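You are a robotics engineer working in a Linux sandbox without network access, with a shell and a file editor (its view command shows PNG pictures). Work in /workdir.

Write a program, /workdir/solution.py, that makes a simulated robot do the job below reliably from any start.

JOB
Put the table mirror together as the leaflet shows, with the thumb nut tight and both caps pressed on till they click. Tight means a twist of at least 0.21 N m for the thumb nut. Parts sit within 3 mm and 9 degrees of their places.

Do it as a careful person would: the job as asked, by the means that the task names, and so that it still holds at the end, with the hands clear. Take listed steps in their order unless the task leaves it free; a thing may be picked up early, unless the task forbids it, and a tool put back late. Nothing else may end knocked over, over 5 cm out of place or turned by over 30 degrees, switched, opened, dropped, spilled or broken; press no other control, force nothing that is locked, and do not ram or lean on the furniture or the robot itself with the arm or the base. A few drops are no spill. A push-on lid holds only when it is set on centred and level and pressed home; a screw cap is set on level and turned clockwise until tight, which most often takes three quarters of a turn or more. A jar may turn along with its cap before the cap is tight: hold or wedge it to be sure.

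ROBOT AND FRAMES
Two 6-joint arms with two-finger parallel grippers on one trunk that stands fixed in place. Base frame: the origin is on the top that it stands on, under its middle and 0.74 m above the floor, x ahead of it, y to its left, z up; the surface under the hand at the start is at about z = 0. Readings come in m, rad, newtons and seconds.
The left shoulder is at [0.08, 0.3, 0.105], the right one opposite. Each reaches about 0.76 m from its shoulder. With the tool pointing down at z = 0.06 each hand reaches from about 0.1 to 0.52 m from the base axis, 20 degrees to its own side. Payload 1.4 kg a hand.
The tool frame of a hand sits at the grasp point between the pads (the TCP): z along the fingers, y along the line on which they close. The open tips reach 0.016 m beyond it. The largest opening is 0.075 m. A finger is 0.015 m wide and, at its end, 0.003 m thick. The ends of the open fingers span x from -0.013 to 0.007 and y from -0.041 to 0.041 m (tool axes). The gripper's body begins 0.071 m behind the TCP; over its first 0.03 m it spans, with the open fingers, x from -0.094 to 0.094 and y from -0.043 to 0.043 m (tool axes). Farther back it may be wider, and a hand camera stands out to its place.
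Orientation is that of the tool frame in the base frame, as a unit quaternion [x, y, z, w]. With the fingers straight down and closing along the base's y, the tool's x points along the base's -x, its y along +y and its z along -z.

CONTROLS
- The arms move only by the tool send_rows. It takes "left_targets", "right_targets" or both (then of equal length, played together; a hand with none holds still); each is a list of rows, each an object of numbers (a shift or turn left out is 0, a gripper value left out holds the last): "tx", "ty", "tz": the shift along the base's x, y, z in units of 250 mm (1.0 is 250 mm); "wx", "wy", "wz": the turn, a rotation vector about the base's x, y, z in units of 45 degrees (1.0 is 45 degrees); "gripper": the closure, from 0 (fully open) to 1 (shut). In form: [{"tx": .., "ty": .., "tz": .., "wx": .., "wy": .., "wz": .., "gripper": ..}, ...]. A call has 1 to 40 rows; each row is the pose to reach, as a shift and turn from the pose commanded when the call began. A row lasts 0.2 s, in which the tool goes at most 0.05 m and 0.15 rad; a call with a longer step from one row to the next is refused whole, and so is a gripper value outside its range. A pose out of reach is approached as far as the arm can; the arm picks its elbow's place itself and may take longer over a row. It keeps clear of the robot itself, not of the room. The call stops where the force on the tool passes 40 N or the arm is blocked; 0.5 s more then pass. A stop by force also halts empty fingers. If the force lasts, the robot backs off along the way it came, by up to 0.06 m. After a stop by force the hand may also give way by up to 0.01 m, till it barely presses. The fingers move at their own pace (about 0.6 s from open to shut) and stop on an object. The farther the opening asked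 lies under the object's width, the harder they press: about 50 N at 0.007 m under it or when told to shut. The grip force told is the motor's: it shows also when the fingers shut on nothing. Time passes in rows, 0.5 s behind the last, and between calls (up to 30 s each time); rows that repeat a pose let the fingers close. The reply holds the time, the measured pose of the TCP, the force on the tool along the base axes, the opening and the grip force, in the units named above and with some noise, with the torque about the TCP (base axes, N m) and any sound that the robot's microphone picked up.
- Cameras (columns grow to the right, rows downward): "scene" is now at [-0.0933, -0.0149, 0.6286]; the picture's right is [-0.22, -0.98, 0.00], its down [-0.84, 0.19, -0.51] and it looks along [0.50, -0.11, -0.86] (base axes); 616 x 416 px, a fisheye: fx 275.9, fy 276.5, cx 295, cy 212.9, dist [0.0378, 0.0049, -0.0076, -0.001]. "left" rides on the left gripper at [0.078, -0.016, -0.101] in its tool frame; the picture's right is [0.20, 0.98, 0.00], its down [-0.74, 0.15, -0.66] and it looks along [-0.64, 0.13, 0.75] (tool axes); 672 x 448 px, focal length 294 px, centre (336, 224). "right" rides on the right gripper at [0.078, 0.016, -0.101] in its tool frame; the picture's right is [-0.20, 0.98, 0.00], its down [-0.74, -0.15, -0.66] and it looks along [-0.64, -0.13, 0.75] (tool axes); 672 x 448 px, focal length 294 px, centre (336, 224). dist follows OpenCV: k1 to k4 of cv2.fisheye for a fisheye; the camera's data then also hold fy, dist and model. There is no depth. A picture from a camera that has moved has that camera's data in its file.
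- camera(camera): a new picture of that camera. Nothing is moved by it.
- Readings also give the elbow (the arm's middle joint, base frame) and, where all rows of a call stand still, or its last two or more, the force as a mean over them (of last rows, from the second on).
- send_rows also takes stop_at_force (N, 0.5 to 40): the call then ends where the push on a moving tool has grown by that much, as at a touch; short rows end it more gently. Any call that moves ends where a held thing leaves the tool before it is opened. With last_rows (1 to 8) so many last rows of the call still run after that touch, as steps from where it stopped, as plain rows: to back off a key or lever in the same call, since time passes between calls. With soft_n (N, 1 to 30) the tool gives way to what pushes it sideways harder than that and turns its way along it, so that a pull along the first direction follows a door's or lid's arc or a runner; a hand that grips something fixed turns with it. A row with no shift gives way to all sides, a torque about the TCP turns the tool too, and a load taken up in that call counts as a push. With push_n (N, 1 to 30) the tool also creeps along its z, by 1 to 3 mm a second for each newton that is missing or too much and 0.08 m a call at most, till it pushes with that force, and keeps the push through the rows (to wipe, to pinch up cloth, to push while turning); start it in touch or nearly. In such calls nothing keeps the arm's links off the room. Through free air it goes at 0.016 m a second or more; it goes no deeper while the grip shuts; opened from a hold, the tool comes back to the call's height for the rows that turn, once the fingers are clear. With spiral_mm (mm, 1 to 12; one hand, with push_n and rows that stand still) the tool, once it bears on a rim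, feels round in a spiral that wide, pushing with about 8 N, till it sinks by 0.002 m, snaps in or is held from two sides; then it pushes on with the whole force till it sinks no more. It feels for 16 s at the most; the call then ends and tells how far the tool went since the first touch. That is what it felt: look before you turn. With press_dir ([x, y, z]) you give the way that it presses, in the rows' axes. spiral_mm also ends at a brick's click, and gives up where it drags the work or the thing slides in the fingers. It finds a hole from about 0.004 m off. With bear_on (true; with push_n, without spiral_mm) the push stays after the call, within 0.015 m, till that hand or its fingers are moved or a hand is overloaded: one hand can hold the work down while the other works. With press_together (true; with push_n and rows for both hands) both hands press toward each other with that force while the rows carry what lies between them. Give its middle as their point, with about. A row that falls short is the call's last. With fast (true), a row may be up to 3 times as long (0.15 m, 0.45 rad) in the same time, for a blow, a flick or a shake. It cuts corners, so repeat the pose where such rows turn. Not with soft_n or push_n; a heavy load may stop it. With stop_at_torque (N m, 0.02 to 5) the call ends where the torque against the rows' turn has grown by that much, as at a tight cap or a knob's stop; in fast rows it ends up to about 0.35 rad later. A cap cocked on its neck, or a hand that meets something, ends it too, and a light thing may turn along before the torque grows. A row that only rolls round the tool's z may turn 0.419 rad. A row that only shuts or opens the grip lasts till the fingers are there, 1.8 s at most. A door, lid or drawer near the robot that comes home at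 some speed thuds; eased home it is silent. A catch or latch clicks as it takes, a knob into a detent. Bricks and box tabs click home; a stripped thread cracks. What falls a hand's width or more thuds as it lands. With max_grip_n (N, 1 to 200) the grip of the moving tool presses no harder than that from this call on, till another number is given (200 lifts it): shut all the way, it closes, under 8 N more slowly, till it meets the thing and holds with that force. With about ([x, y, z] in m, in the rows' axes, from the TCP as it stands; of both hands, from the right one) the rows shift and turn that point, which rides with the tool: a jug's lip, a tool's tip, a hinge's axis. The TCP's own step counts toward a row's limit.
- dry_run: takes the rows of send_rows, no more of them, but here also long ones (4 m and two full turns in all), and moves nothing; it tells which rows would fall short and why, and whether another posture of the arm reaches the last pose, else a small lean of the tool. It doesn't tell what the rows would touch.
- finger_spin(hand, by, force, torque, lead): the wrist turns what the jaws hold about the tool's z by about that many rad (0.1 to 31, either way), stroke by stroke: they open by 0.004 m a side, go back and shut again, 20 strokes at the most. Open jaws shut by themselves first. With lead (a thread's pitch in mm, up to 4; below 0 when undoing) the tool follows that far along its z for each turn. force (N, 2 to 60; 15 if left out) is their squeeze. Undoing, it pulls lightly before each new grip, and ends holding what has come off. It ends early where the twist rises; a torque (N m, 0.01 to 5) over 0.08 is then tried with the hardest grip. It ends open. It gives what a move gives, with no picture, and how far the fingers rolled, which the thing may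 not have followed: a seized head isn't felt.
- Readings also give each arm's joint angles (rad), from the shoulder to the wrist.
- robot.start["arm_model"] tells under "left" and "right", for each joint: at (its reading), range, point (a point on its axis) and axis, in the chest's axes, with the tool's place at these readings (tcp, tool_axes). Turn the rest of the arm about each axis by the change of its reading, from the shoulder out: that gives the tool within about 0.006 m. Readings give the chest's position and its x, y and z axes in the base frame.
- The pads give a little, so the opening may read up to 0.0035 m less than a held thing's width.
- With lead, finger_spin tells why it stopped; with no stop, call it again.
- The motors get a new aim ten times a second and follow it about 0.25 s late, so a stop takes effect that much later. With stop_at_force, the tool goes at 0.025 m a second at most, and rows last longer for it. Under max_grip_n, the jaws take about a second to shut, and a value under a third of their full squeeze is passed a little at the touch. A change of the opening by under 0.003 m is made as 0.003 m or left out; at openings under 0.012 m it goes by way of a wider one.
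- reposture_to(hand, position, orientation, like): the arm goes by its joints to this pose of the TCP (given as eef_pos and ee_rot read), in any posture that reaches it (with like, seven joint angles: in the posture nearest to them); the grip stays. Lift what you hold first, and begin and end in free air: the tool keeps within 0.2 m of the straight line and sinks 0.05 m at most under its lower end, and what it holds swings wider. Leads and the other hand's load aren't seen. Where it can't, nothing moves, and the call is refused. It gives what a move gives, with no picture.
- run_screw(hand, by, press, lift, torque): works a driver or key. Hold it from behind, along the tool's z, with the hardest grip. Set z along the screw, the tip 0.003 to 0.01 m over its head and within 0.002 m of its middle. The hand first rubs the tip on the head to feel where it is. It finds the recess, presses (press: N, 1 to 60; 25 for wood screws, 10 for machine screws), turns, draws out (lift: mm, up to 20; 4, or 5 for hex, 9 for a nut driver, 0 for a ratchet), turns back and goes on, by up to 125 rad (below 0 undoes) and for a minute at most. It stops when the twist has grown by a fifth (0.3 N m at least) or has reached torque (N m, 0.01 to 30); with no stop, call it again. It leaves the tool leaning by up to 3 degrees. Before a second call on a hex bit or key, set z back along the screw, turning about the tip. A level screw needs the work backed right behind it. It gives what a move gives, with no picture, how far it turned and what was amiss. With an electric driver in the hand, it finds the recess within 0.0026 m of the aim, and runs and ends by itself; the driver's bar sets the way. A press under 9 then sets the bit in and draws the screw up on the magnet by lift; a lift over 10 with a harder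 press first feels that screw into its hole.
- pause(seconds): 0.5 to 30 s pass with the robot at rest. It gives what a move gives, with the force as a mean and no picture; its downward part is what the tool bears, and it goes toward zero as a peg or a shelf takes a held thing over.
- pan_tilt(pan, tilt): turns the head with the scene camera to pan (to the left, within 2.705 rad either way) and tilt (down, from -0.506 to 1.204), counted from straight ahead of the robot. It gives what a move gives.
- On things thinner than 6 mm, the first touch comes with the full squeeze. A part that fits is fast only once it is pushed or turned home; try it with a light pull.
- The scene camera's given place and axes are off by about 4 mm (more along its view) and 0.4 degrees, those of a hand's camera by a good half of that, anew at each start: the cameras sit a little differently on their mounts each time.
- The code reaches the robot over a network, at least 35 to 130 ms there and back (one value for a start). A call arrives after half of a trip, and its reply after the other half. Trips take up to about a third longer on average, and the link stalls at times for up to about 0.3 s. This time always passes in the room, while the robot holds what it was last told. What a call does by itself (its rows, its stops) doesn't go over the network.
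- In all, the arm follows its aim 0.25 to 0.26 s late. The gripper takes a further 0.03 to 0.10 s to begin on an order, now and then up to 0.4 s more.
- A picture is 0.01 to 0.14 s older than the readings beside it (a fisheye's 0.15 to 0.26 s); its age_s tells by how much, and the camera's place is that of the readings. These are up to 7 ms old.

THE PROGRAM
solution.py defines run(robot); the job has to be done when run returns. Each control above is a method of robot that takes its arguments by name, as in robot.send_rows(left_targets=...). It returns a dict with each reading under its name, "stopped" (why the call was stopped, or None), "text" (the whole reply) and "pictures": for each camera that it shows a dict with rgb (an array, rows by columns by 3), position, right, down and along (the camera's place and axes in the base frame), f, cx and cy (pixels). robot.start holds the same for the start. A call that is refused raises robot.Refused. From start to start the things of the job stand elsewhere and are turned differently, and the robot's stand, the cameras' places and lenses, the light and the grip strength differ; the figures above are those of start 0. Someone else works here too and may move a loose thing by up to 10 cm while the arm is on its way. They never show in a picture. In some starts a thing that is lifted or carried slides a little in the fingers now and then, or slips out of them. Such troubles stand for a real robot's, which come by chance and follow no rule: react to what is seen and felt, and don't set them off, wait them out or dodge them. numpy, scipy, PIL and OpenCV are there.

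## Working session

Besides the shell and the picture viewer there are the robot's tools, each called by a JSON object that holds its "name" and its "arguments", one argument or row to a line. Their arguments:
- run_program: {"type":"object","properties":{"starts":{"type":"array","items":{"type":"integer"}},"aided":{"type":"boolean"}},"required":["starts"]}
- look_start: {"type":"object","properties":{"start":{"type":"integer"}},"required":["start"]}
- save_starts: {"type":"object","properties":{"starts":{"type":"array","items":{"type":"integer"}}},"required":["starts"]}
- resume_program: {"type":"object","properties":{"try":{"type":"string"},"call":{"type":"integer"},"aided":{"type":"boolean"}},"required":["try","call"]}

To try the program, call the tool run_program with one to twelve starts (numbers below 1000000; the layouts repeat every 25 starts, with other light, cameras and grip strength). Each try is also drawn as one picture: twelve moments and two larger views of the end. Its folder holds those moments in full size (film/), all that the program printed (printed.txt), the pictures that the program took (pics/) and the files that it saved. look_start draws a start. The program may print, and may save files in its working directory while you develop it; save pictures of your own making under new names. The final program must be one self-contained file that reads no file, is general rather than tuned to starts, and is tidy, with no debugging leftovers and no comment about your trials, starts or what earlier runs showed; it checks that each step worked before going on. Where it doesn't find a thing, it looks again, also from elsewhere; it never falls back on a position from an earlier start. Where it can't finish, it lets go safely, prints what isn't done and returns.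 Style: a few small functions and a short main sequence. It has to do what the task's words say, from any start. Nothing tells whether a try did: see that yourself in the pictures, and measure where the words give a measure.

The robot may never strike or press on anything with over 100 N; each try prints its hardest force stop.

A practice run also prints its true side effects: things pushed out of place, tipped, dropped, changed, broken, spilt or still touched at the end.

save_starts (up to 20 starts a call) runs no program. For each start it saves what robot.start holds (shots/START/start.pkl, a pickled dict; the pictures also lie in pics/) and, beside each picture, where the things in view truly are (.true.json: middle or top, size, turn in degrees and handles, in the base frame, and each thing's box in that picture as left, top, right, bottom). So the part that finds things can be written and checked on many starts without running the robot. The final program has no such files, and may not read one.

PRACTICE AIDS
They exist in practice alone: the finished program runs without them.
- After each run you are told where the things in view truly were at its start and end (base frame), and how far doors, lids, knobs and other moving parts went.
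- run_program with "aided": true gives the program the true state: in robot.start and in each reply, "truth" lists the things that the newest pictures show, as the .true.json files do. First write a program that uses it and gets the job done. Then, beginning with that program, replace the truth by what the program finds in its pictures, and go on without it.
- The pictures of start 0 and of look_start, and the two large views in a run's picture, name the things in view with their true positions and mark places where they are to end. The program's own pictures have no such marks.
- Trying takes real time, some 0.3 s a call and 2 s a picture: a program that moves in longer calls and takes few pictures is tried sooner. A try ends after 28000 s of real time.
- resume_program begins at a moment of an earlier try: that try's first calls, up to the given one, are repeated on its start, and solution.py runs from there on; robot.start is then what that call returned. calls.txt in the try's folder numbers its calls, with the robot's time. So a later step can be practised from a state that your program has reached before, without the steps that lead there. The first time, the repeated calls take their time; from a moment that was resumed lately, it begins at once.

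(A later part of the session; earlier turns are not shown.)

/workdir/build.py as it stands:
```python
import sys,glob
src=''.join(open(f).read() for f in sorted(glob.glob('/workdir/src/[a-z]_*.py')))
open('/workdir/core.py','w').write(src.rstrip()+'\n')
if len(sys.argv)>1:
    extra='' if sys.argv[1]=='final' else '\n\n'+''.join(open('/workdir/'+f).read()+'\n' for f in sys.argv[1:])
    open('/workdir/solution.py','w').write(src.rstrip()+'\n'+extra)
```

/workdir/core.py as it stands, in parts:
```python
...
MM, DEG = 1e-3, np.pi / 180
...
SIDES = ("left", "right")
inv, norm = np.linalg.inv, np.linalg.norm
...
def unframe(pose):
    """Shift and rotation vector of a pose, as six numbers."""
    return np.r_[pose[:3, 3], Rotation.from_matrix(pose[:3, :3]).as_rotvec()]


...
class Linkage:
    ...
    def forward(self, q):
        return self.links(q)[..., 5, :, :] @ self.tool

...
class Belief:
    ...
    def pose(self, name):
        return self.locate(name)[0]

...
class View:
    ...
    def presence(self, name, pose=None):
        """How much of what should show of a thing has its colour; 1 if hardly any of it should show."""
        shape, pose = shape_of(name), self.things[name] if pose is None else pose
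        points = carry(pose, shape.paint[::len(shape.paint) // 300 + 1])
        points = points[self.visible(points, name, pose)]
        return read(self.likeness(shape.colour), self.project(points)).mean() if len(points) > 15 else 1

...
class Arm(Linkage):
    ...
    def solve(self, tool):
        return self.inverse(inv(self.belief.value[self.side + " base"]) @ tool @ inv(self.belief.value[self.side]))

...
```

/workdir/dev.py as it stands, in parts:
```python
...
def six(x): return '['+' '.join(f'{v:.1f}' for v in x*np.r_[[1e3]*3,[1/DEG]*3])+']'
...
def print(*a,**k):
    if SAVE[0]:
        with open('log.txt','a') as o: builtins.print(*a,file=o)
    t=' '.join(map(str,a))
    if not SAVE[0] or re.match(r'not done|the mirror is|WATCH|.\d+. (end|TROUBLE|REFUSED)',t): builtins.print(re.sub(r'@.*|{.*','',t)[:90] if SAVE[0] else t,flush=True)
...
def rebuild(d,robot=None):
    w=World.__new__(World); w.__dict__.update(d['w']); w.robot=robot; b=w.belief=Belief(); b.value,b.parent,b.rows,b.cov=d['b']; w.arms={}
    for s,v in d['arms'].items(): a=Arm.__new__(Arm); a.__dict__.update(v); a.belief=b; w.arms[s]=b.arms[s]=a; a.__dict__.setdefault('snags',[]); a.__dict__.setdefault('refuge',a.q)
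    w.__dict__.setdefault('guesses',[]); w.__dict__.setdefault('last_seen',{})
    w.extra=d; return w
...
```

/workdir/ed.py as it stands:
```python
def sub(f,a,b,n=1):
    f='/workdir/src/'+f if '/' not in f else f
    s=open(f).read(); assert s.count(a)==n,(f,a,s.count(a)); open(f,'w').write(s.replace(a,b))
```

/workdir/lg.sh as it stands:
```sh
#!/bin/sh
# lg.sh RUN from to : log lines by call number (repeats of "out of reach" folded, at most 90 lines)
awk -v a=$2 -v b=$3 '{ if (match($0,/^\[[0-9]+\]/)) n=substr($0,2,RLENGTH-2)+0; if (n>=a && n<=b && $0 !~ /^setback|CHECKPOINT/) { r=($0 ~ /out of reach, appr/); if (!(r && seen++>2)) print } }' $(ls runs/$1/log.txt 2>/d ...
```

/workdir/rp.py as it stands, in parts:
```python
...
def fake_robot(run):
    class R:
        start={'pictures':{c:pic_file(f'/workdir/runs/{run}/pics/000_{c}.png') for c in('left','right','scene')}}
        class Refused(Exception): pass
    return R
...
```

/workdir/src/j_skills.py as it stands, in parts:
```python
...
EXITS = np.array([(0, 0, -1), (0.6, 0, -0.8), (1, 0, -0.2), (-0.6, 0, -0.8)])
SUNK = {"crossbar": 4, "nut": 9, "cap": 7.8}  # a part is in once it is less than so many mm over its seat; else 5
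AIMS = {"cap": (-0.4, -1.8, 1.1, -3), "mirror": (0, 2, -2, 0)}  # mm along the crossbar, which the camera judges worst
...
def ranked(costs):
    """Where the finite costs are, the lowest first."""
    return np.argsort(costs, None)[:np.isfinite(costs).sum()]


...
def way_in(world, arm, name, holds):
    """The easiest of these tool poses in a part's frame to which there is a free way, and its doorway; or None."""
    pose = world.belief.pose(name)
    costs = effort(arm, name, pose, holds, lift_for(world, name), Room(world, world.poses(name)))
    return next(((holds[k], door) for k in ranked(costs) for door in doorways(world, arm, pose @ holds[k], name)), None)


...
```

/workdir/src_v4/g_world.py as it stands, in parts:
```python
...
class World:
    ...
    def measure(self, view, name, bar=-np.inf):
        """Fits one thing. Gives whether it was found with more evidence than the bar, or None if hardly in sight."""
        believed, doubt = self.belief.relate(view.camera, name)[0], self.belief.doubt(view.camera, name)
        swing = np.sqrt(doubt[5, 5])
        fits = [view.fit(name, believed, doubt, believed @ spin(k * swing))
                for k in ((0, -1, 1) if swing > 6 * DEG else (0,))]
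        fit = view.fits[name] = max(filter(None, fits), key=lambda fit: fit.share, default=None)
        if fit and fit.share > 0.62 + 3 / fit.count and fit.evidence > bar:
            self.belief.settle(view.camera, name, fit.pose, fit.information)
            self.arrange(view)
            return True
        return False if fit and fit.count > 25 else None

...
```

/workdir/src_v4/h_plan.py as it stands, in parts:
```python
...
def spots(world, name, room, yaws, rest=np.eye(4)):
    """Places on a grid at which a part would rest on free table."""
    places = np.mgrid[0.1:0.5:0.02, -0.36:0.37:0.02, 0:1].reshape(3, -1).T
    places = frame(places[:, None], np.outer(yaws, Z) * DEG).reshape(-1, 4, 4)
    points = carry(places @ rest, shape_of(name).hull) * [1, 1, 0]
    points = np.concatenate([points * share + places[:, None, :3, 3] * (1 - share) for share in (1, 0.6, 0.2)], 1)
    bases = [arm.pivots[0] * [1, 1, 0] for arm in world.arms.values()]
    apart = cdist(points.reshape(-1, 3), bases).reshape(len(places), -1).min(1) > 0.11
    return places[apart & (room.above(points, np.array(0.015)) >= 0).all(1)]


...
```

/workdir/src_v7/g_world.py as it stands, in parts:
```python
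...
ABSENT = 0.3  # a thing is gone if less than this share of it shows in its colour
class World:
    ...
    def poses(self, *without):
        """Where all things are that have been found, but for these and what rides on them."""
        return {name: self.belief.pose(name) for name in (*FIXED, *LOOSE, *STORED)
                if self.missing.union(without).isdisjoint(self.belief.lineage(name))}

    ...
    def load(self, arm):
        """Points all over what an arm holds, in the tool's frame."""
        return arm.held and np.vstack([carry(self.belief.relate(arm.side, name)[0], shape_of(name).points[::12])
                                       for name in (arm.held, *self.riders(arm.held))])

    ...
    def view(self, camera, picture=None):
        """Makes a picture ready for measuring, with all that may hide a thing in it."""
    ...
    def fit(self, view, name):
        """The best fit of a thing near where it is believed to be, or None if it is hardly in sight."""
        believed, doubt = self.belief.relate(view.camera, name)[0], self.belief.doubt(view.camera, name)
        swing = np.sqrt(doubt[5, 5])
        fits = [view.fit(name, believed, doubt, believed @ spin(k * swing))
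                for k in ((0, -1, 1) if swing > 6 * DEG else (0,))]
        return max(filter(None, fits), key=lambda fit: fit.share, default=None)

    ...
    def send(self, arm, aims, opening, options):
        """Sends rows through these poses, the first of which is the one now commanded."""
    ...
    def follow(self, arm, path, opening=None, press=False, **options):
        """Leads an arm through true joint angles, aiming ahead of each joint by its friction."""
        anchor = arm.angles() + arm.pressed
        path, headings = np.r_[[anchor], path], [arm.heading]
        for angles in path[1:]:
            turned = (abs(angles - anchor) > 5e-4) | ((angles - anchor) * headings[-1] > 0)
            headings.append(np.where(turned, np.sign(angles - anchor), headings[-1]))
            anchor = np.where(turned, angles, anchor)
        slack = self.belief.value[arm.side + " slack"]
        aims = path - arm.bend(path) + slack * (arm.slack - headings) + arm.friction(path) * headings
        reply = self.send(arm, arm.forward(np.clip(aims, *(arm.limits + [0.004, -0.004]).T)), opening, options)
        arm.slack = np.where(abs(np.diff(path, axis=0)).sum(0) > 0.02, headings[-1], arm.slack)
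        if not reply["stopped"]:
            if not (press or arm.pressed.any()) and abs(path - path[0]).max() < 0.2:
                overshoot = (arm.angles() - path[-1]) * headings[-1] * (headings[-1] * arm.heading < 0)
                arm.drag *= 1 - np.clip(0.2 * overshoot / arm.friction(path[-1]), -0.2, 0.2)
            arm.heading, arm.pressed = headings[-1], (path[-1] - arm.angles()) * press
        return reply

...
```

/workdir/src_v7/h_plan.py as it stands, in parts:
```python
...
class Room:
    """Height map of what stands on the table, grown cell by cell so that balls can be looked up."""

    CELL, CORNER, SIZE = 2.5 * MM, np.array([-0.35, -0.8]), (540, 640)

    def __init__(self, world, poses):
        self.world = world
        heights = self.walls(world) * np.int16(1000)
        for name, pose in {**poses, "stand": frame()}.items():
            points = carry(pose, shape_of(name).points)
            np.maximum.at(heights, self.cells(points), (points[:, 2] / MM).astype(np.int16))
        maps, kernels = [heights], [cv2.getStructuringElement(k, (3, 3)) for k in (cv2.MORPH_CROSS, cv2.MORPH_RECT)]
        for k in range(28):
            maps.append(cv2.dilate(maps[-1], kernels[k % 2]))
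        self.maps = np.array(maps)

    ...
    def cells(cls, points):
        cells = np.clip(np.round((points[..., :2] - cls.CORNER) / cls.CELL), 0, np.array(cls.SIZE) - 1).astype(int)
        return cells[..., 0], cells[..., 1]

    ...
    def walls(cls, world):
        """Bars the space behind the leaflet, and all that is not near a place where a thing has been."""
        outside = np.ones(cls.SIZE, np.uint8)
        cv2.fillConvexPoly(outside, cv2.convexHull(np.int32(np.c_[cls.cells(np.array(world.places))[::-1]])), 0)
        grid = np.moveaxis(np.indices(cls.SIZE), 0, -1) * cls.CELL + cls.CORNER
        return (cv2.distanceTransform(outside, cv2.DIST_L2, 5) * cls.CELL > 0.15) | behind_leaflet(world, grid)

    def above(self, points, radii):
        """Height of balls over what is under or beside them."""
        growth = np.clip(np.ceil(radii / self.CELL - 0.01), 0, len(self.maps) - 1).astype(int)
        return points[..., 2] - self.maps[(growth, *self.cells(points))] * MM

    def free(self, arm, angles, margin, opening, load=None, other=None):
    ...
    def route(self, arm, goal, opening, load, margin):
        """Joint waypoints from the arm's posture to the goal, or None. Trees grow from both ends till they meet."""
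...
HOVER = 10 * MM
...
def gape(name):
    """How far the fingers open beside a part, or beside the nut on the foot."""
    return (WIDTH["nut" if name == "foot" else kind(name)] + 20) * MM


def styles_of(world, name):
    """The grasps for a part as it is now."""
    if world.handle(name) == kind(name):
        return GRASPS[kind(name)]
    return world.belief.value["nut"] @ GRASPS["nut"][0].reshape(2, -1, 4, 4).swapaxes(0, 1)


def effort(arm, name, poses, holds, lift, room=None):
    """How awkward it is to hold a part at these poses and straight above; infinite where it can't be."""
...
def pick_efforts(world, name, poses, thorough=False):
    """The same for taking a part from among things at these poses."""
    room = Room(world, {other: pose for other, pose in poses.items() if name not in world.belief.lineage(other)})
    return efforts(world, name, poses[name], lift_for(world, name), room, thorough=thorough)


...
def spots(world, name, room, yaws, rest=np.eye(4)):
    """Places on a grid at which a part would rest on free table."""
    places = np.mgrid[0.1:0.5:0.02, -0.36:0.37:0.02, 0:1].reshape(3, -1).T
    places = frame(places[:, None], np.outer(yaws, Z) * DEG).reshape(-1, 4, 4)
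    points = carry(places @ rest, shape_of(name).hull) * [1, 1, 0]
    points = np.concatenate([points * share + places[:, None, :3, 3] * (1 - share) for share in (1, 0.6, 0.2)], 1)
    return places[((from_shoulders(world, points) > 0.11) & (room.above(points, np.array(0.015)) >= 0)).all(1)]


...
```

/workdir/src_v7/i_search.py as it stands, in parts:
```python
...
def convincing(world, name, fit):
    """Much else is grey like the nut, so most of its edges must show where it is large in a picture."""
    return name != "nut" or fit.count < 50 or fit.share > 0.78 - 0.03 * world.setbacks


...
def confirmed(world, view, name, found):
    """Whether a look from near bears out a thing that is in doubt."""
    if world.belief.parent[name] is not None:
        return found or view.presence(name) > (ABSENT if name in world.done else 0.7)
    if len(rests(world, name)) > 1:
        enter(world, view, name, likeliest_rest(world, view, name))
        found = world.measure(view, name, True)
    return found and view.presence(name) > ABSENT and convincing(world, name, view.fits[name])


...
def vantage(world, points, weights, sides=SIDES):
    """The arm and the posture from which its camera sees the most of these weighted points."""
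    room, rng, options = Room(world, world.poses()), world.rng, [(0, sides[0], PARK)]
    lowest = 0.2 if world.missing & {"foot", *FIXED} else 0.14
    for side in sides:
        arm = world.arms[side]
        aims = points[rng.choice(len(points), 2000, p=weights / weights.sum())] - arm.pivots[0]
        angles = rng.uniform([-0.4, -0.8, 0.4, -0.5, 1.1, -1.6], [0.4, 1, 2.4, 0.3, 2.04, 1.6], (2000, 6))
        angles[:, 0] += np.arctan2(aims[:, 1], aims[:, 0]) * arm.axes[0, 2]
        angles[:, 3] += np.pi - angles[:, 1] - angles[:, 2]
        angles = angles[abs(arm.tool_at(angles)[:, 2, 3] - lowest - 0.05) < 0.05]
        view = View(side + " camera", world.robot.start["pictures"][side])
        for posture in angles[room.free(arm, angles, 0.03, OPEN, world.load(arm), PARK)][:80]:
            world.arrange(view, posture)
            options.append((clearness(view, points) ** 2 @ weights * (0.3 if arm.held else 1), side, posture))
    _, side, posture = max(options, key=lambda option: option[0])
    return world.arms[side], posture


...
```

View /tmp/a.png

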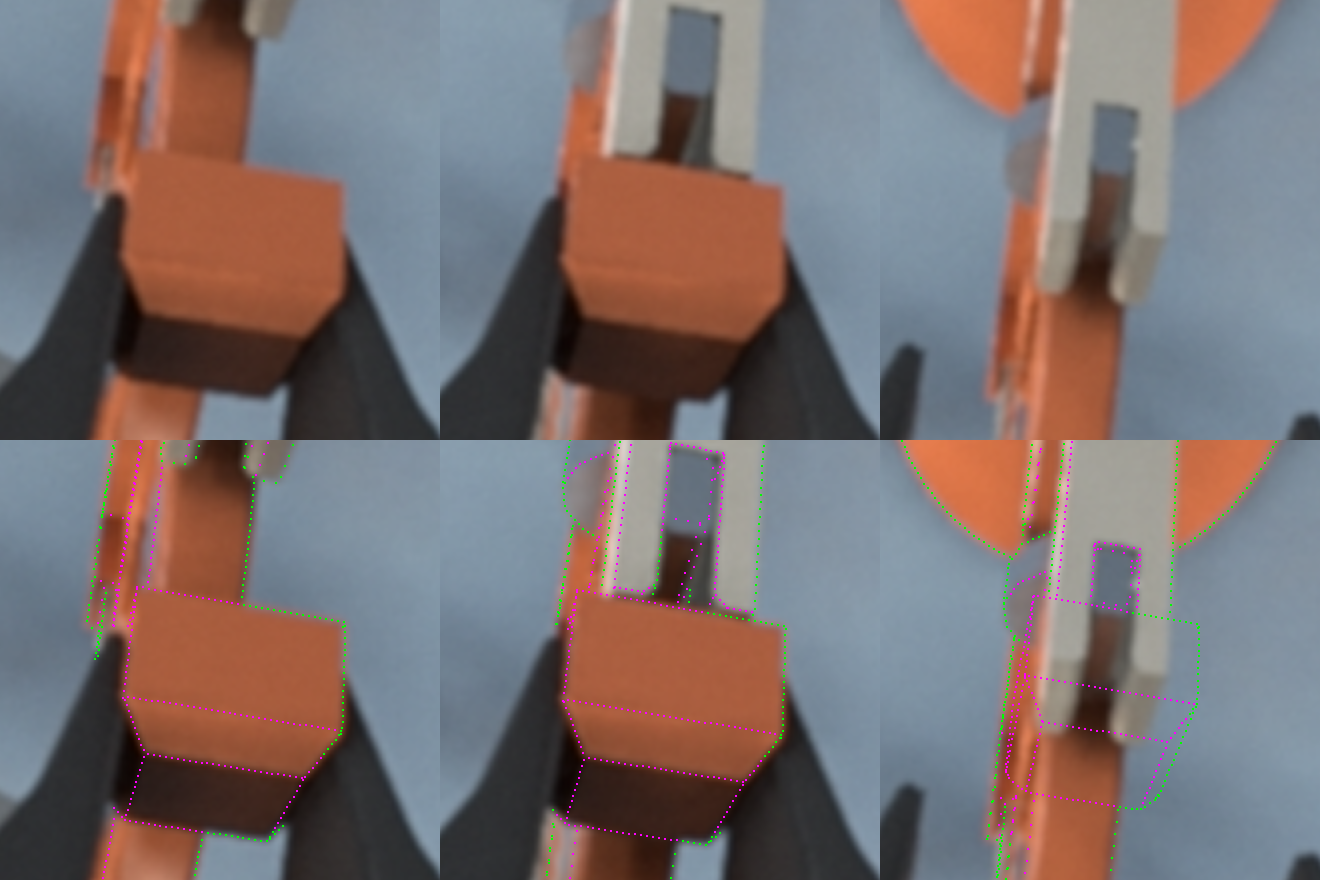

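```bash
cd /workdir && python - <<'E'
from ed import sub
sub('j_skills.py','"cap": 7.8}','"cap": 6.3}')
sub('i_search.py','''    return found and view.presence(name) > ABSENT and convincing(world, name, view.fits[name])''',
'''    fit = view.fits[name]
    return found and convincing(world, name, fit) and (view.presence(name) > ABSENT or fit.share > 0.9 and fit.count > 50)''')
sub('i_search.py','[-0.4, -0.8, 0.4, -0.5, 1.1, -1.6]','[-0.4, -0.8, 0.6, -0.5, 1.1, -1.6]')
sub('g_world.py','''        reply = self.send(arm, arm.forward(np.clip(aims, *(arm.limits + [0.004, -0.004]).T)), opening, options)
''','''        low, high = (arm.limits + [0.004, -0.004]).T
        reply = self.send(arm, arm.forward(np.clip(aims, np.minimum(low, arm.q), high)), opening, options)
''')
sub('h_plan.py','''    """Height map of what stands on the table, grown cell by cell so that balls can be looked up."""''',
'''    """Maps of the tops and undersides of what stands on the table, grown cell by cell so that balls can be looked up."""''')
sub('h_plan.py','''        heights = self.walls(world) * np.int16(1000)
''','''        heights = self.walls(world)[..., None] * np.int16(1000) - np.int16([0, 1000])
''')
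sub('h_plan.py','''            np.maximum.at(heights, self.cells(points), (points[:, 2] / MM).astype(np.int16))
''','''            np.maximum.at(heights, self.cells(points), np.int16(points[:, 2:] / MM * [1, -1]))
''')
sub('h_plan.py','''        """Height of balls over what is under or beside them."""
        growth = np.clip(np.ceil(radii / self.CELL - 0.01), 0, len(self.maps) - 1).astype(int)
        return points[..., 2] - self.maps[(growth, *self.cells(points))] * MM
''','''        """How far balls are from what is under or beside them, or from what hangs over them."""
        growth = np.clip(np.ceil(radii / self.CELL - 0.01), 0, len(self.maps) - 1).astype(int)
        top, underside = np.moveaxis(self.maps[(growth, *self.cells(points))] * [MM, -MM], -1, 0)
        height = points[..., 2]
        return np.where((underside > 0.04) & (height < underside), np.minimum(height, underside - height), height - top)
''')
sub('h_plan.py','''(room.above(points, np.array(0.015)) >= 0).all(1)]''','''(room.above(points + Z * 0.2, np.array(0.015)) >= 0.2).all(1)]''')
E
python build.py; cat > t_o.py <<'E'
from rp import *
d=pickle.load(gzip.open('runs/039_start312/ck_455.pkl')); w=rebuild(d,fake_robot('039_start312'))
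t=time.time(); r=Room(w,w.poses()); builtins.print(time.time()-t,r.maps.shape,r.maps.dtype)
c=pick_efforts(w,'cap 2',w.poses(),thorough=True); builtins.print(np.isfinite(c).sum(1),c.min(1))
st=styles_of(w,'cap 2')
for k in ranked(c)[:8]:
    arm=w.arms[SIDES[k//c.shape[1]]]; s=k%c.shape[1]; way=way_in(w,arm,'cap 2',st[s]); h=st[s][0]
    builtins.print(arm.side,s,round(c.flat[k],1),f'pitch {np.degrees(np.arcsin(-h[2,0])):.0f} roll {np.degrees(np.arcsin(h[2,1])):.0f}',way is not None, way and Room(w,w.poses()).route(arm,arm.solve(way[1]),[gape('cap 2')],None,0.009) is not None)
E
export OMP_NUM_THREADS=1; timeout 200 python t_o.py 2>&1 | cut -c1-400; grep -n "\.maps" *.py | grep -v "^core\|^solution" | cut -c1-120
```

```text
0.08933806419372559 (29, 540, 640, 2) int16
[0 0] [inf inf]
rp.py:38:        if p is not None: room.maps[room.maps==1000]=0
t_o.py:3:t=time.time(); r=Room(w,w.poses()); builtins.print(time.time()-t,r.maps.shape,r.maps.dtype)Traceback (most recent call last):
  File "<stdin>", line 28, in <module>
  File "/workdir/ed.py", line 3, in sub
    s=open(f).read(); assert s.count(a)==n,(f,a,s.count(a)); open(f,'w').write(s.replace(a,b))
                             ^^^^^^^^^^^^^
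AssertionError: ('/workdir/src/h_plan.py', '(room.above(points, np.array(0.015)) >= 0).all(1)]', 0)
```

```bash
cd /workdir && python - <<'E'
from ed import sub
sub('h_plan.py','''(room.above(points, np.array(0.015)) >= 0)).all(1)]''','''(room.above(points + Z, np.array(0.015)) >= 1)).all(1)]''')
E
python build.py; cat >> t_o.py <<'E'
name='cap 2'; pose=w.belief.pose(name); builtins.print(six(unframe(inv(w.belief.pose('foot'))@pose)))
arm=w.arms['left']; seen=0
for s,style in enumerate(st):
  for h in style:
    T=pose@h
    if np.isfinite(effort(arm,name,pose,h[None],HOVER)).all() and T[1,2]<-0.6:
        seen+=1
        if seen%3==0 and seen<50: builtins.print(s,f'pitch {np.degrees(np.arcsin(-h[2,0])):.0f} roll {np.degrees(np.arcsin(h[2,1])):.0f}',T[:3,2],why(w,arm,arm.solve(T),(0.0228,gape(name)),0))
E
export OMP_NUM_THREADS=1; timeout 200 python t_o.py 2>&1 | cut -c1-300
```

```text
0.08726167678833008 (29, 540, 640, 2) int16
[0 0] [inf inf]
[-88.9 1.9 -0.1 0.1 -0.0 0.0]
7 pitch 50 roll 0 [-0.01 -0.77 -0.64] (['leaflet: balls [39 40] -4', 'leaflet: balls [40] -1', 'rack: balls [39 40] -4', 'rack: balls [40] -1', 'holder: balls [39 40] -4', 'holder: balls [40] -1', 'foot: balls [39 40] -4', 'foot: balls [40] -1', 'crossbar: balls [39 40] -4', 'crossbar: balls [40] -1
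42 pitch 45 roll 13 [ 0.2  -0.71 -0.67] (['cap 2: finger -5 7', 'post 2: finger -53 20', 'post 2: balls [20] -44'], 'own 93', 'lee 0.340')
45 pitch 45 roll 6 [ 0.04 -0.71 -0.7 ] (['cap 2: finger -7 7', 'post 2: finger -73 12', 'post 2: balls [19] -56', 'post 2: balls [19 20] -53', 'post 2: balls [19 20] -48'], 'own 101', 'lee 0.425')
48 pitch 45 roll 0 [-0.21 -0.68 -0.71] (['cap 2: finger -6 9', 'post 2: balls [18 19] -59', 'post 2: balls [18 19] -55', 'post 2: balls [18 19] -51'], 'own 129', 'lee 0.599')
51 pitch 45 roll 0 [ 0.08 -0.7  -0.71] (['cap 2: finger -8 7', 'post 2: balls [18 19] -59', 'post 2: balls [18 19] -55', 'post 2: balls [18 19] -51'], 'own 94', 'lee 0.435')
54 pitch 45 roll -6 [-0.17 -0.7  -0.7 ] (['cap 2: finger -7 8', 'post 2: finger -73 6', 'post 2: balls [18] -56', 'post 2: balls [17 18] -53', 'post 2: balls [17 18] -48'], 'own 111', 'lee 0.582')
57 pitch 45 roll -13 [-0.32 -0.67 -0.67] (['cap 2: finger -6 8', 'post 2: finger -53 19', 'post 2: balls [17 18] -48'], 'own 124', 'lee 0.712')
60 pitch 45 roll -13 [-0.02 -0.74 -0.67] (['cap 2: finger -7 11', 'post 2: finger -50 20', 'post 2: balls [17] -44'], 'own 88', 'lee 0.463')
82 pitch 55 roll 10 [ 0.18 -0.82 -0.55] (['leaflet: balls [37 38 39 40] -18', 'leaflet: balls [39 40] -15', 'leaflet: balls [39 40] -11', 'rack: balls [37 38 39 40] -18', 'rack: balls [39 40] -15', 'rack: balls [39 40] -11', 'holder: balls [37 38 39 40] -18', 'holder: balls [39 40] -15', 'holder: ba
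85 pitch 55 roll 5 [-0.09 -0.82 -0.57] (['leaflet: balls [39 40] -16', 'leaflet: balls [39 40] -14', 'leaflet: balls [39 40] -10', 'rack: balls [39 40] -16', 'rack: balls [39 40] -14', 'rack: balls [39 40] -10', 'holder: balls [39 40] -16', 'holder: balls [39 40] -14', 'holder: balls [39 40] -10', '
88 pitch 55 roll 5 [ 0.25 -0.78 -0.57] (['leaflet: balls [39 40] -16', 'leaflet: balls [39 40] -14', 'leaflet: balls [39 40] -10', 'rack: balls [39 40] -16', 'rack: balls [39 40] -14', 'rack: balls [39 40] -10', 'holder: balls [39 40] -16', 'holder: balls [39 40] -14', 'holder: balls [39 40] -10', '
91 pitch 55 roll 0 [-0.02 -0.82 -0.57] (['leaflet: balls [39 40] -16', 'leaflet: balls [39 40] -14', 'leaflet: balls [39 40] -10', 'rack: balls [39 40] -16', 'rack: balls [39 40] -14', 'rack: balls [39 40] -10', 'holder: balls [39 40] -16', 'holder: balls [39 40] -14', 'holder: balls [39 40] -10', '
94 pitch 55 roll -5 [-0.28 -0.77 -0.57] (['leaflet: balls [39 40] -14', 'leaflet: balls [39 40] -12', 'leaflet: balls [39 40] -8', 'rack: balls [39 40] -14', 'rack: balls [39 40] -12', 'rack: balls [39 40] -8', 'holder: balls [39 40] -14', 'holder: balls [39 40] -12', 'holder: balls [39 40] -8', 'fo
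97 pitch 55 roll -5 [ 0.06 -0.82 -0.57] (['leaflet: balls [39 40] -14', 'leaflet: balls [39 40] -12', 'leaflet: balls [39 40] -8', 'rack: balls [39 40] -14', 'rack: balls [39 40] -12', 'rack: balls [39 40] -8', 'holder: balls [39 40] -14', 'holder: balls [39 40] -12', 'holder: balls [39 40] -8', 'fo
100 pitch 55 roll -10 [-0.21 -0.81 -0.55] (['leaflet: balls [39 40] -14', 'leaflet: balls [39 40] -11', 'leaflet: balls [39 40] -7', 'rack: balls [39 40] -14', 'rack: balls [39 40] -11', 'rack: balls [39 40] -7', 'holder: balls [39 40] -14', 'holder: balls [39 40] -11', 'holder: balls [39 40] -7', '
149 pitch -55 roll 10 [-0.32 -0.77 -0.55] (['leaflet: finger -25 173', 'leaflet: balls [17 18 19 20 21] -21', 'leaflet: balls [17 18 19 20] -18', 'leaflet: balls [17 18 19 20] -13', 'rack: finger -25 173', 'rack: balls [17 18 19 20 21] -21', 'rack: balls [17 18 19 20] -18', 'rack: balls [17 18 19 20
```

```bash
cd /workdir && cp src_v7/h_plan.py src/h_plan.py && python build.py && ./lg.sh 039_start314 455 500 170 50; ./lg.sh 039_start320 98 125 170 30
```

```text
[455] look r pos1 97/164 foo 99/159 cro 99/29 cap1 82/61 col 88/39 nut 74/39 | 
[455] steered cap 1 [-0.7 -0.7 -0.1 -0.2 -0.0 -0.3] 4 calls
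[459] lowered cap 1 [0.3 0.3 2.3 1.0 -0.5 -0.4]
[462] look r pos1 89/180 foo 99/138 pos2 74/79 cap1 81/94 col 85/35 !nut 65/34 p0.7 | 
[462] released cap 1 post 1 [0.6 -0.4 0.6 0.5 0.5 1.5]
[462] choice right 55 1.3
[464] look r pos1 97/129 foo 99/46 cro 92/67 pos2 97/63 cap1 90/69 col 99/25 nut 96/68 | 
[466] look r pos1 91/151 foo 99/53 cro 94/89 pos2 97/65 cap1 92/59 col 99/36 nut 95/72 | 
[466] steered right [1.2 -0.1 0.6 0.1 0.1 -0.2] 3 calls
[471] send_rows  heard: snap
done: cap 1
[474] look s foo 99/64 cro 72/53 pos2 93/50 rac 72>3mm>81/142 hol 86/94 col 80/16 cap1 93/49 !nut 71/27 p0.0 | 
[474] choice right 45 9.3
[476] look r rac 46>3mm>89/87 cap2 83/191 | 
[476] TROUBLE no free way to the cap 2 @ fit_part>fetch>pick>reach_for
[477] look s foo 95/64 cro 74/54 pos2 95/48 pos1 99/13 rac 80/93 hol 85/94 cap1 93/49 !nut 70/27 p0.0 | 
[477] choice right 40 9.5
[479] look r !rac 56/62 p0.9 cap2 28>3mm>90/132 | 
[481] look r rac 81/65 cap2 82/145 | 
[484] look r rac 88/65 cap2 74>2mm>87/135 | 
[486] TROUBLE the right hand is blocked @ fit_part>fetch>pick>reach_for>steer>correct
[487] look s foo 94/64 cro 74/54 pos2 95/47 pos1 99/12 rac 76>3mm>87/95 hol 83/95 col 87/16 cap1 95/49 !nut 69/27 p0.0 | 
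[487] choice right 45 11.4
[487] choice right 41 11.6
[489] look r rac 90/74 cap2 88/179 | 
[491] look r rac 89/60 cap2 86/149 | 
[495] look r rac 91/55 cap2 88/136 | 
[497] look r rac 88/56 cap2 82/139 | 
[497] steered right [0.4 0.6 -0.7 0.2 0.1 -0.1] 7 calls
[497] at cap 2 pitch 45 roll 13 up -0.7
[500] look r rac 72/82 cap2 31>2mm>84/162 | 
[500] in hand cap 2 [-0.6 1.7 2.7 0.8 8.7 6.5] w21.9
[500] halfway [138.3 100.0 3.0 23.5 -0.0 178.5] [140.0 100.0 0.0 0.0 0.0 180.0]
[99] look l foo 92/172 hol 96/97 pos2 94/206 pos1 74/106 col 91/156 cap2 99/99 | 
[99] released column foot [-0.6 -0.2 0.1 -0.3 -0.1 -0.6]
done: column
[100] look s foo 72>2mm>87/73 rac 86/112 mir 71/65 cap2 89/44 cap1 96/35 | 
[100] choice left 1 1.6
[102] look l cro 87/154 !hol 59/67 p0.9 nut 93/142 | 
[104] look l cro 86/129 hol 85/50 nut 83/57 | 
[106] look l cro 75>0mm>83/125 hol 92/50 nut 83/53 | 
[106] steered left [-0.0 0.5 -0.9 -0.3 0.2 0.2] 3 calls
[106] at crossbar pitch 12 roll 0 up -1.0
[108] send_rows STOP stopped in row 6 (left hand): the held thing left the tool; the commanded pose is now the measured one
[108] TROUBLE the crossbar has slipped out of the fingers @ fit_part>fetch>pick>glide>follow>send>command
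[111] guess s crossbar 1.19 [0.52 0.23] up1
[111] look s foo 90/107 rac 86/112 hol 87/84 pos1 69/59 !pos2 65/45 p0.9 mir 71/64 col 96/38 cap2 90/44 cap1 99/36 nut 86/35 cro 82/115 | 
[112] look l hol 95/91 pos2 83/115 pos1 83/123 | 
[113] look r rac 91/156 mir 93/120 | 
[115] look l hol 94/105 pos2 90/91 cro 72/106 pos1 86/98 nut 92/85 cro 71/110 | 
[115] choice left 1 1.6
[117] look l cro 90/175 !hol 50/54 p0.9 nut 95/117 | 
[119] look l cro 89/125 hol 97/37 nut 85/21 | 
[121] look l cro 81/122 hol 94/35 nut 86/23 | 
[121] steered left [0.1 -1.1 1.0 -0.0 -0.2 0.2] 3 calls
[121] at crossbar pitch 12 roll 0 up -1.0
[124] look l cro 96/85 hol 93/72 nut 88/69 | 
[124] in hand crossbar [-0.2 0.0 -1.1 0.1 0.1 0.0] w22.5
```

```bash
cd /workdir && export OMP_NUM_THREADS=1 && (timeout 300 python mock.py "[0,2]" 2>&1 | tail -3); python build.py dev.py
```

```text
0 50s 393 MB 9 210 [ 240 -120 -105] 22.3 21.1|foo0|stay 19.6 19.6|col15|cro12|nut0|nut0|[140 -20 -90] 15.2 15.2|foo0|pos115|pos215|stay 10.7 10.7|mir35|cap130|out|cap215|halfway|cap222|out
2 30s 395 MB 9 193 [140  20  90] 17.5 17.5|foo0|stay 16.0 16.0|col15|cro0|nut0|nut0|stay 11.4 11.4|pos115|pos215|stay 8.4 8.4|mir40|cap130|out|cap222|out
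```

{"name": "run_program", "arguments": {
  "starts": [325,327,331,332,333,334,336,338,340,342,343,347]
}}

```text
start 325: the program ran to its end; ended at 862 s after 434 calls; force stops 0; side effects: none; picture: runs/040_start325/film.png
truly, at the start (base frame, m): mirror foot middle [0.185, -0.196, 0.044], turned -16.0 degrees; cream column middle [0.365, -0.129, 0.025], turned -31.0 degrees; crossbar middle [0.136, 0.051, 0.016], turned -50.0 degrees; forked post middle [0.243, 0.035, 0.059], turned -45.0 degrees; forked post middle [0.289, -0.012, 0.059], turned -45.0 degrees; round mirror middle [0.591, -0.314, 0.08], turned -45.0 degrees; thumb nut middle [0.469, -0.347, 0.008], turned -103.0 degrees; post cap middle [0.487, -0.452, 0.009], turned -33.0 degrees; post cap middle [0.393, -0.305, 0.009], turned -77.0 degrees; leaflet middle [0.563, 0.046, 0.133], turned -47.0 degrees
truly, at the end (base frame, m): mirror foot middle [0.237, -0.122, 0.044], turned 74.0 degrees; cream column middle [0.236, -0.121, 0.041], turned -3.0 degrees; crossbar middle [0.237, -0.122, 0.082], turned -107.0 degrees; forked post middle [0.259, -0.045, 0.127], turned -107.0 degrees; forked post middle [0.214, -0.198, 0.127], turned -107.0 degrees; round mirror middle [0.237, -0.122, 0.162], turned 73.0 degrees; thumb nut middle [0.237, -0.122, 0.083], turned -109.0 degrees; post cap middle [0.259, -0.045, 0.179], turned 73.0 degrees; post cap middle [0.214, -0.198, 0.179], turned -17.0 degrees; leaflet middle [0.563, 0.046, 0.133], turned -47.0 degrees
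the mirror is assembled
[434] end 1425s cpu 141

start 327: the program ran to its end; ended at 948 s after 453 calls; force stops 0; side effects: none; picture: runs/040_start327/film.png
truly, at the start (base frame, m): mirror foot middle [0.428, -0.299, 0.044], turned -106.0 degrees; cream column middle [0.24, -0.042, 0.025], turned 159.0 degrees; crossbar middle [0.221, 0.217, 0.016], turned 149.0 degrees; forked post middle [0.243, 0.105, 0.059], turned -45.0 degrees; forked post middle [0.289, 0.059, 0.059], turned -45.0 degrees; round mirror middle [0.591, -0.243, 0.08], turned -45.0 degrees; thumb nut middle [0.335, -0.178, 0.008], turned -111.0 degrees; post cap middle [0.371, -0.069, 0.009], turned -74.0 degrees; post cap middle [0.542, -0.1, 0.009], turned 49.0 degrees; leaflet middle [0.58, 0.092, 0.133], turned -42.0 degrees
truly, at the end (base frame, m): mirror foot middle [0.129, 0.0, 0.044], turned -89.0 degrees; cream column middle [0.129, 0.0, 0.041], turned 7.0 degrees; crossbar middle [0.129, 0.0, 0.082], turned -90.0 degrees; forked post middle [0.129, -0.08, 0.127], turned -89.0 degrees; forked post middle [0.129, 0.08, 0.127], turned -90.0 degrees; round mirror middle [0.129, 0.0, 0.162], turned 90.0 degrees; thumb nut middle [0.129, 0.0, 0.083], turned -109.0 degrees; post cap middle [0.129, 0.08, 0.179], turned -90.0 degrees; post cap middle [0.129, -0.079, 0.179], turned 91.0 degrees
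the mirror is assembled
[453] end 1548s cpu 160

start 331: the program ran to its end; ended at 1091 s after 552 calls; force stops 0; side effects: none; picture: runs/040_start331/film.png
truly, at the start (base frame, m): mirror foot middle [0.359, -0.219, 0.044], turned 103.0 degrees; cream column middle [0.124, 0.075, 0.025], turned -166.0 degrees; crossbar middle [0.365, -0.007, 0.016], turned 47.0 degrees; forked post middle [0.243, 0.105, 0.059], turned -45.0 degrees; forked post middle [0.289, 0.059, 0.059], turned -45.0 degrees; round mirror middle [0.591, -0.243, 0.08], turned -45.0 degrees; thumb nut middle [0.156, -0.117, 0.008], turned -104.0 degrees; post cap middle [0.503, -0.135, 0.009], turned -48.0 degrees; leaflet middle [0.632, 0.044, 0.133], turned -49.0 degrees
truly, at the end (base frame, m): mirror foot middle [0.137, -0.02, 0.044], turned -127.0 degrees; cream column middle [0.137, -0.02, 0.041], turned 97.0 degrees; crossbar middle [0.137, -0.02, 0.082], turned 53.0 degrees; forked post middle [0.089, -0.084, 0.127], turned -127.0 degrees; forked post middle [0.185, 0.044, 0.127], turned 53.0 degrees; round mirror middle [0.137, -0.02, 0.162], turned 53.0 degrees; thumb nut middle [0.137, -0.02, 0.083], turned -136.0 degrees; post cap middle [0.185, 0.044, 0.179], turned -127.0 degrees; post cap middle [0.089, -0.084, 0.179], turned 54.0 degrees
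[345] TROUBLE the post 1 does not go into its place 
the mirror is assembled
[552] end 1732s cpu 170

start 332: the program ran to its end; ended at 860 s after 403 calls; force stops 0; side effects: none; picture: runs/040_start332/film.png
truly, at the start (base frame, m): mirror foot middle [0.398, -0.094, 0.044], turned 121.0 degrees; cream column middle [0.263, -0.176, 0.025], turned -90.0 degrees; crossbar middle [0.259, 0.267, 0.016], turned -93.0 degrees; forked post middle [0.396, 0.153, 0.059], turned -90.0 degrees; forked post middle [0.396, 0.087, 0.059], turned -90.0 degrees; round mirror middle [0.396, -0.34, 0.08], turned -90.0 degrees; thumb nut middle [0.269, -0.363, 0.008], turned -44.0 degrees; post cap middle [0.249, -0.007, 0.009], turned -54.0 degrees; leaflet middle [0.609, -0.101, 0.133], turned -88.0 degrees
truly, at the end (base frame, m): mirror foot middle [0.137, -0.013, 0.044], turned -89.0 degrees; cream column middle [0.136, -0.013, 0.041], turned -38.0 degrees; crossbar middle [0.136, -0.013, 0.082], turned -89.0 degrees; forked post middle [0.137, -0.093, 0.127], turned -89.0 degrees; forked post middle [0.136, 0.067, 0.127], turned -89.0 degrees; round mirror middle [0.137, -0.014, 0.162], turned 91.0 degrees; thumb nut middle [0.137, -0.013, 0.083], turned -86.0 degrees; post cap middle [0.137, -0.094, 0.179], turned -89.0 degrees; post cap middle [0.136, 0.068, 0.179], turned 1.0 degrees; leaflet middle [0.609, -0.101, 0.133], turned -88.0 degrees
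[367] TROUBLE the cap 2 is not where it should be 
the mirror is assembled
[403] end 1353s cpu 131

start 333: the program ran to its end; ended at 852 s after 429 calls; force stops 0; side effects: none; picture: runs/040_start333/film.png
truly, at the start (base frame, m): mirror foot middle [0.338, -0.06, 0.044], turned -169.0 degrees; cream column middle [0.23, -0.288, 0.025], turned -72.0 degrees; crossbar middle [0.164, 0.098, 0.016], turned -100.0 degrees; forked post middle [0.396, 0.153, 0.059], turned -90.0 degrees; forked post middle [0.396, 0.087, 0.059], turned -90.0 degrees; round mirror middle [0.396, -0.34, 0.08], turned -90.0 degrees; thumb nut middle [0.296, -0.324, 0.008], turned 47.0 degrees; post cap middle [0.462, -0.029, 0.009], turned -143.0 degrees; post cap middle [0.319, -0.225, 0.009], turned -97.0 degrees; leaflet middle [0.623, -0.089, 0.133], turned -88.0 degrees
truly, at the end (base frame, m): mirror foot middle [0.221, -0.031, 0.044], turned -109.0 degrees; cream column middle [0.221, -0.031, 0.041], turned 59.0 degrees; crossbar middle [0.221, -0.031, 0.082], turned -109.0 degrees; forked post middle [0.194, -0.106, 0.127], turned -109.0 degrees; forked post middle [0.247, 0.045, 0.127], turned -109.0 degrees; round mirror middle [0.221, -0.031, 0.162], turned 71.0 degrees; thumb nut middle [0.221, -0.031, 0.083], turned -111.0 degrees; post cap middle [0.247, 0.045, 0.179], turned 161.0 degrees; post cap middle [0.194, -0.106, 0.179], turned -19.0 degrees
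the mirror is assembled
[429] end 1367s cpu 126

start 334: the program ran to its end; ended at 930 s after 477 calls; force stops 0; side effects: none; picture: runs/040_start334/film.png
truly, at the start (base frame, m): mirror foot middle [0.249, -0.12, 0.044], turned 123.0 degrees; cream column middle [0.105, 0.017, 0.025], turned -8.0 degrees; crossbar middle [0.296, 0.386, 0.016], turned 28.0 degrees; forked post middle [0.396, 0.253, 0.059], turned -90.0 degrees; forked post middle [0.396, 0.187, 0.059], turned -90.0 degrees; round mirror middle [0.396, -0.24, 0.08], turned -90.0 degrees; thumb nut middle [0.348, 0.005, 0.008], turned 11.0 degrees; post cap middle [0.232, -0.307, 0.009], turned 48.0 degrees; leaflet middle [0.61, 0.018, 0.133], turned -92.0 degrees
truly, at the end (base frame, m): mirror foot middle [0.187, 0.064, 0.044], turned -95.0 degrees; cream column middle [0.187, 0.063, 0.041], turned -130.0 degrees; crossbar middle [0.187, 0.063, 0.082], turned -96.0 degrees; forked post middle [0.18, -0.016, 0.127], turned -95.0 degrees; forked post middle [0.195, 0.143, 0.127], turned -96.0 degrees; round mirror middle [0.187, 0.063, 0.162], turned -96.0 degrees; thumb nut middle [0.187, 0.064, 0.083], turned -34.0 degrees; post cap middle [0.195, 0.143, 0.179], turned -6.0 degrees; post cap middle [0.18, -0.016, 0.179], turned 85.0 degrees
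the mirror is assembled
[477] end 1459s cpu 137

start 336: the program ran to its end; ended at 928 s after 443 calls; force stops 0; side effects: none; picture: runs/040_start336/film.png
truly, at the start (base frame, m): mirror foot middle [0.285, 0.089, 0.044], turned -1.0 degrees; cream column middle [0.43, 0.354, 0.025], turned -113.0 degrees; crossbar middle [0.142, 0.237, 0.016], turned -94.0 degrees; forked post middle [0.391, 0.253, 0.059], turned -90.0 degrees; forked post middle [0.396, 0.187, 0.059], turned -90.0 degrees; round mirror middle [0.396, -0.24, 0.08], turned -90.0 degrees; thumb nut middle [0.37, -0.043, 0.008], turned 14.0 degrees; post cap middle [0.44, 0.068, 0.009], turned 123.0 degrees; post cap middle [0.333, -0.207, 0.009], turned -22.0 degrees; leaflet middle [0.59, 0.02, 0.133], turned -93.0 degrees
truly, at the end (base frame, m): mirror foot middle [0.146, 0.021, 0.044], turned -92.0 degrees; cream column middle [0.147, 0.021, 0.041], turned 159.0 degrees; crossbar middle [0.146, 0.021, 0.082], turned -93.0 degrees; forked post middle [0.15, 0.101, 0.127], turned -93.0 degrees; forked post middle [0.142, -0.058, 0.127], turned -93.0 degrees; round mirror middle [0.146, 0.021, 0.162], turned -93.0 degrees; thumb nut middle [0.146, 0.021, 0.083], turned -160.0 degrees; post cap middle [0.15, 0.101, 0.179], turned 87.0 degrees; post cap middle [0.142, -0.058, 0.179], turned -3.0 degrees
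[153] TROUBLE the nut is not where it should be 
the mirror is assembled
[443] end 1464s cpu 127

start 338: the program ran to its end; ended at 921 s after 461 calls; force stops 0; side effects: none; picture: runs/040_start338/film.png
truly, at the start (base frame, m): mirror foot middle [0.412, -0.072, 0.044], turned -73.0 degrees; cream column middle [0.229, -0.012, 0.025], turned 54.0 degrees; crossbar middle [0.224, -0.181, 0.016], turned -12.0 degrees; forked post middle [0.243, 0.105, 0.059], turned -45.0 degrees; forked post middle [0.289, 0.059, 0.059], turned -45.0 degrees; round mirror middle [0.591, -0.243, 0.08], turned -45.0 degrees; thumb nut middle [0.385, -0.479, 0.008], turned 69.0 degrees; post cap middle [0.545, -0.282, 0.009], turned -78.0 degrees; post cap middle [0.507, -0.469, 0.009], turned -72.0 degrees; leaflet middle [0.564, 0.121, 0.133], turned -47.0 degrees
truly, at the end (base frame, m): mirror foot middle [0.148, -0.04, 0.044], turned 84.0 degrees; cream column middle [0.148, -0.039, 0.041], turned 109.0 degrees; crossbar middle [0.148, -0.04, 0.082], turned 83.0 degrees; forked post middle [0.158, 0.039, 0.127], turned -98.0 degrees; forked post middle [0.138, -0.119, 0.127], turned -97.0 degrees; round mirror middle [0.148, -0.04, 0.162], turned 83.0 degrees; thumb nut middle [0.148, -0.04, 0.083], turned -7.0 degrees; post cap middle [0.138, -0.119, 0.179], turned -7.0 degrees; post cap middle [0.158, 0.039, 0.179], turned -98.0 degrees; leaflet middle [0.564, 0.121, 0.133], turned -47.0 degrees
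the mirror is assembled
[461] end 1486s cpu 145

start 340: the program ran to its end; ended at 1121 s after 578 calls; force stops 0; side effects: none; picture: runs/040_start340/film.png
truly, at the start (base frame, m): mirror foot middle [0.35, -0.192, 0.044], turned -124.0 degrees; cream column middle [0.519, -0.12, 0.025], turned -30.0 degrees; crossbar middle [0.41, 0.0, 0.016], turned -27.0 degrees; forked post middle [0.243, 0.035, 0.059], turned -45.0 degrees; forked post middle [0.289, -0.012, 0.059], turned -45.0 degrees; round mirror middle [0.591, -0.314, 0.08], turned -45.0 degrees; thumb nut middle [0.422, -0.399, 0.008], turned 79.0 degrees; post cap middle [0.553, -0.393, 0.009], turned -180.0 degrees; post cap middle [0.309, -0.326, 0.009], turned 23.0 degrees; leaflet middle [0.619, 0.007, 0.133], turned -45.0 degrees
truly, at the end (base frame, m): mirror foot middle [0.139, -0.021, 0.044], turned 88.0 degrees; cream column middle [0.139, -0.021, 0.041], turned 28.0 degrees; crossbar middle [0.139, -0.021, 0.082], turned -93.0 degrees; forked post middle [0.143, 0.059, 0.127], turned -93.0 degrees; forked post middle [0.134, -0.101, 0.127], turned -93.0 degrees; round mirror middle [0.139, -0.021, 0.162], turned 87.0 degrees; thumb nut middle [0.139, -0.021, 0.083], turned -63.0 degrees; post cap middle [0.134, -0.101, 0.179], turned -93.0 degrees; post cap middle [0.143, 0.059, 0.179], turned 87.0 degrees
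[53] TROUBLE the foot has slipped out of the fingers 
[433] TROUBLE the cap 1 does not go into its place 
[481] TROUBLE the cap 1 does not go into its place 
the mirror is assembled
[578] end 1733s cpu 186

start 342: the program ran to its end; ended at 1176 s after 583 calls; force stops 0; side effects: none; picture: runs/040_start342/film.png
truly, at the start (base frame, m): mirror foot middle [0.378, -0.11, 0.044], turned -110.0 degrees; cream column middle [0.315, 0.13, 0.025], turned 144.0 degrees; crossbar middle [0.073, 0.069, 0.016], turned -33.0 degrees; forked post middle [0.243, 0.105, 0.059], turned -45.0 degrees; forked post middle [0.289, 0.059, 0.059], turned -45.0 degrees; round mirror middle [0.591, -0.243, 0.08], turned -45.0 degrees; thumb nut middle [0.561, -0.111, 0.008], turned -178.0 degrees; post cap middle [0.372, -0.294, 0.009], turned -93.0 degrees; post cap middle [0.386, -0.383, 0.009], turned -117.0 degrees; leaflet middle [0.59, 0.088, 0.133], turned -43.0 degrees
truly, at the end (base frame, m): mirror foot middle [0.196, -0.059, 0.044], turned -108.0 degrees; cream column middle [0.197, -0.059, 0.041], turned 92.0 degrees; crossbar middle [0.196, -0.059, 0.082], turned -109.0 degrees; forked post middle [0.222, 0.017, 0.127], turned -109.0 degrees; forked post middle [0.171, -0.135, 0.127], turned -109.0 degrees; round mirror middle [0.196, -0.059, 0.162], turned 71.0 degrees; thumb nut middle [0.196, -0.059, 0.083], turned 131.0 degrees; post cap middle [0.171, -0.135, 0.179], turned -19.0 degrees; post cap middle [0.222, 0.017, 0.179], turned -20.0 degrees; leaflet middle [0.59, 0.088, 0.133], turned -43.0 degrees
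[147] TROUBLE the left hand is blocked 
[495] TROUBLE the left arm was stopped 
[499] TROUBLE no free way for the left arm 
[503] TROUBLE no free way for the left arm 
[507] TROUBLE no free way for the left arm 
the mirror is assembled
[583] end 1809s cpu 251

start 343: the program ran to its end; ended at 855 s after 425 calls; force stops 0; side effects: none; picture: runs/040_start343/film.png
truly, at the start (base frame, m): mirror foot middle [0.372, 0.048, 0.044], turned -29.0 degrees; cream column middle [0.206, -0.071, 0.025], turned 61.0 degrees; crossbar middle [0.085, -0.177, 0.016], turned 177.0 degrees; forked post middle [0.147, 0.096, 0.059], turned 0.0 degrees; forked post middle [0.213, 0.096, 0.059], turned 0.0 degrees; round mirror middle [0.64, 0.096, 0.08], turned 0.0 degrees; thumb nut middle [0.348, -0.126, 0.008], turned 166.0 degrees; post cap middle [0.549, -0.025, 0.009], turned 65.0 degrees; post cap middle [0.519, 0.145, 0.009], turned 130.0 degrees; leaflet middle [0.521, 0.324, 0.133], turned 3.0 degrees
truly, at the end (base frame, m): mirror foot middle [0.116, -0.061, 0.044], turned -91.0 degrees; cream column middle [0.117, -0.061, 0.041], turned 38.0 degrees; crossbar middle [0.117, -0.061, 0.082], turned 89.0 degrees; forked post middle [0.118, 0.018, 0.127], turned -91.0 degrees; forked post middle [0.115, -0.141, 0.127], turned -91.0 degrees; round mirror middle [0.117, -0.061, 0.162], turned -91.0 degrees; thumb nut middle [0.116, -0.061, 0.083], turned 20.0 degrees; post cap middle [0.115, -0.141, 0.179], turned 90.0 degrees; post cap middle [0.118, 0.018, 0.179], turned 89.0 degrees; leaflet middle [0.521, 0.324, 0.133], turned 3.0 degrees
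the mirror is assembled
[425] end 1367s cpu 135

start 347: the program ran to its end; ended at 882 s after 428 calls; force stops 0; side effects: none; picture: runs/040_start347/film.png
truly, at the start (base frame, m): mirror foot middle [0.185, -0.148, 0.044], turned -178.0 degrees; cream column middle [0.362, -0.146, 0.025], turned -38.0 degrees; crossbar middle [0.076, 0.124, 0.016], turned 152.0 degrees; forked post middle [0.172, 0.035, 0.059], turned -45.0 degrees; forked post middle [0.218, -0.012, 0.059], turned -45.0 degrees; round mirror middle [0.52, -0.314, 0.08], turned -45.0 degrees; thumb nut middle [0.437, -0.324, 0.008], turned -172.0 degrees; post cap middle [0.408, -0.174, 0.009], turned -75.0 degrees; post cap middle [0.389, -0.371, 0.009], turned -13.0 degrees; leaflet middle [0.536, 0.002, 0.133], turned -45.0 degrees
truly, at the end (base frame, m): mirror foot middle [0.114, -0.064, 0.044], turned 91.0 degrees; cream column middle [0.114, -0.064, 0.041], turned -1.0 degrees; crossbar middle [0.113, -0.065, 0.082], turned 91.0 degrees; forked post middle [0.112, 0.015, 0.127], turned -90.0 degrees; forked post middle [0.115, -0.145, 0.127], turned -89.0 degrees; round mirror middle [0.113, -0.065, 0.162], turned 91.0 degrees; thumb nut middle [0.114, -0.064, 0.083], turned -103.0 degrees; post cap middle [0.112, 0.015, 0.179], turned -90.0 degrees; post cap middle [0.115, -0.145, 0.179], turned 91.0 degrees; leaflet middle [0.536, 0.002, 0.133], turned -45.0 degrees
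[58] TROUBLE the foot has slipped out of the fingers 
the mirror is assembled
[428] end 1388s cpu 143
```

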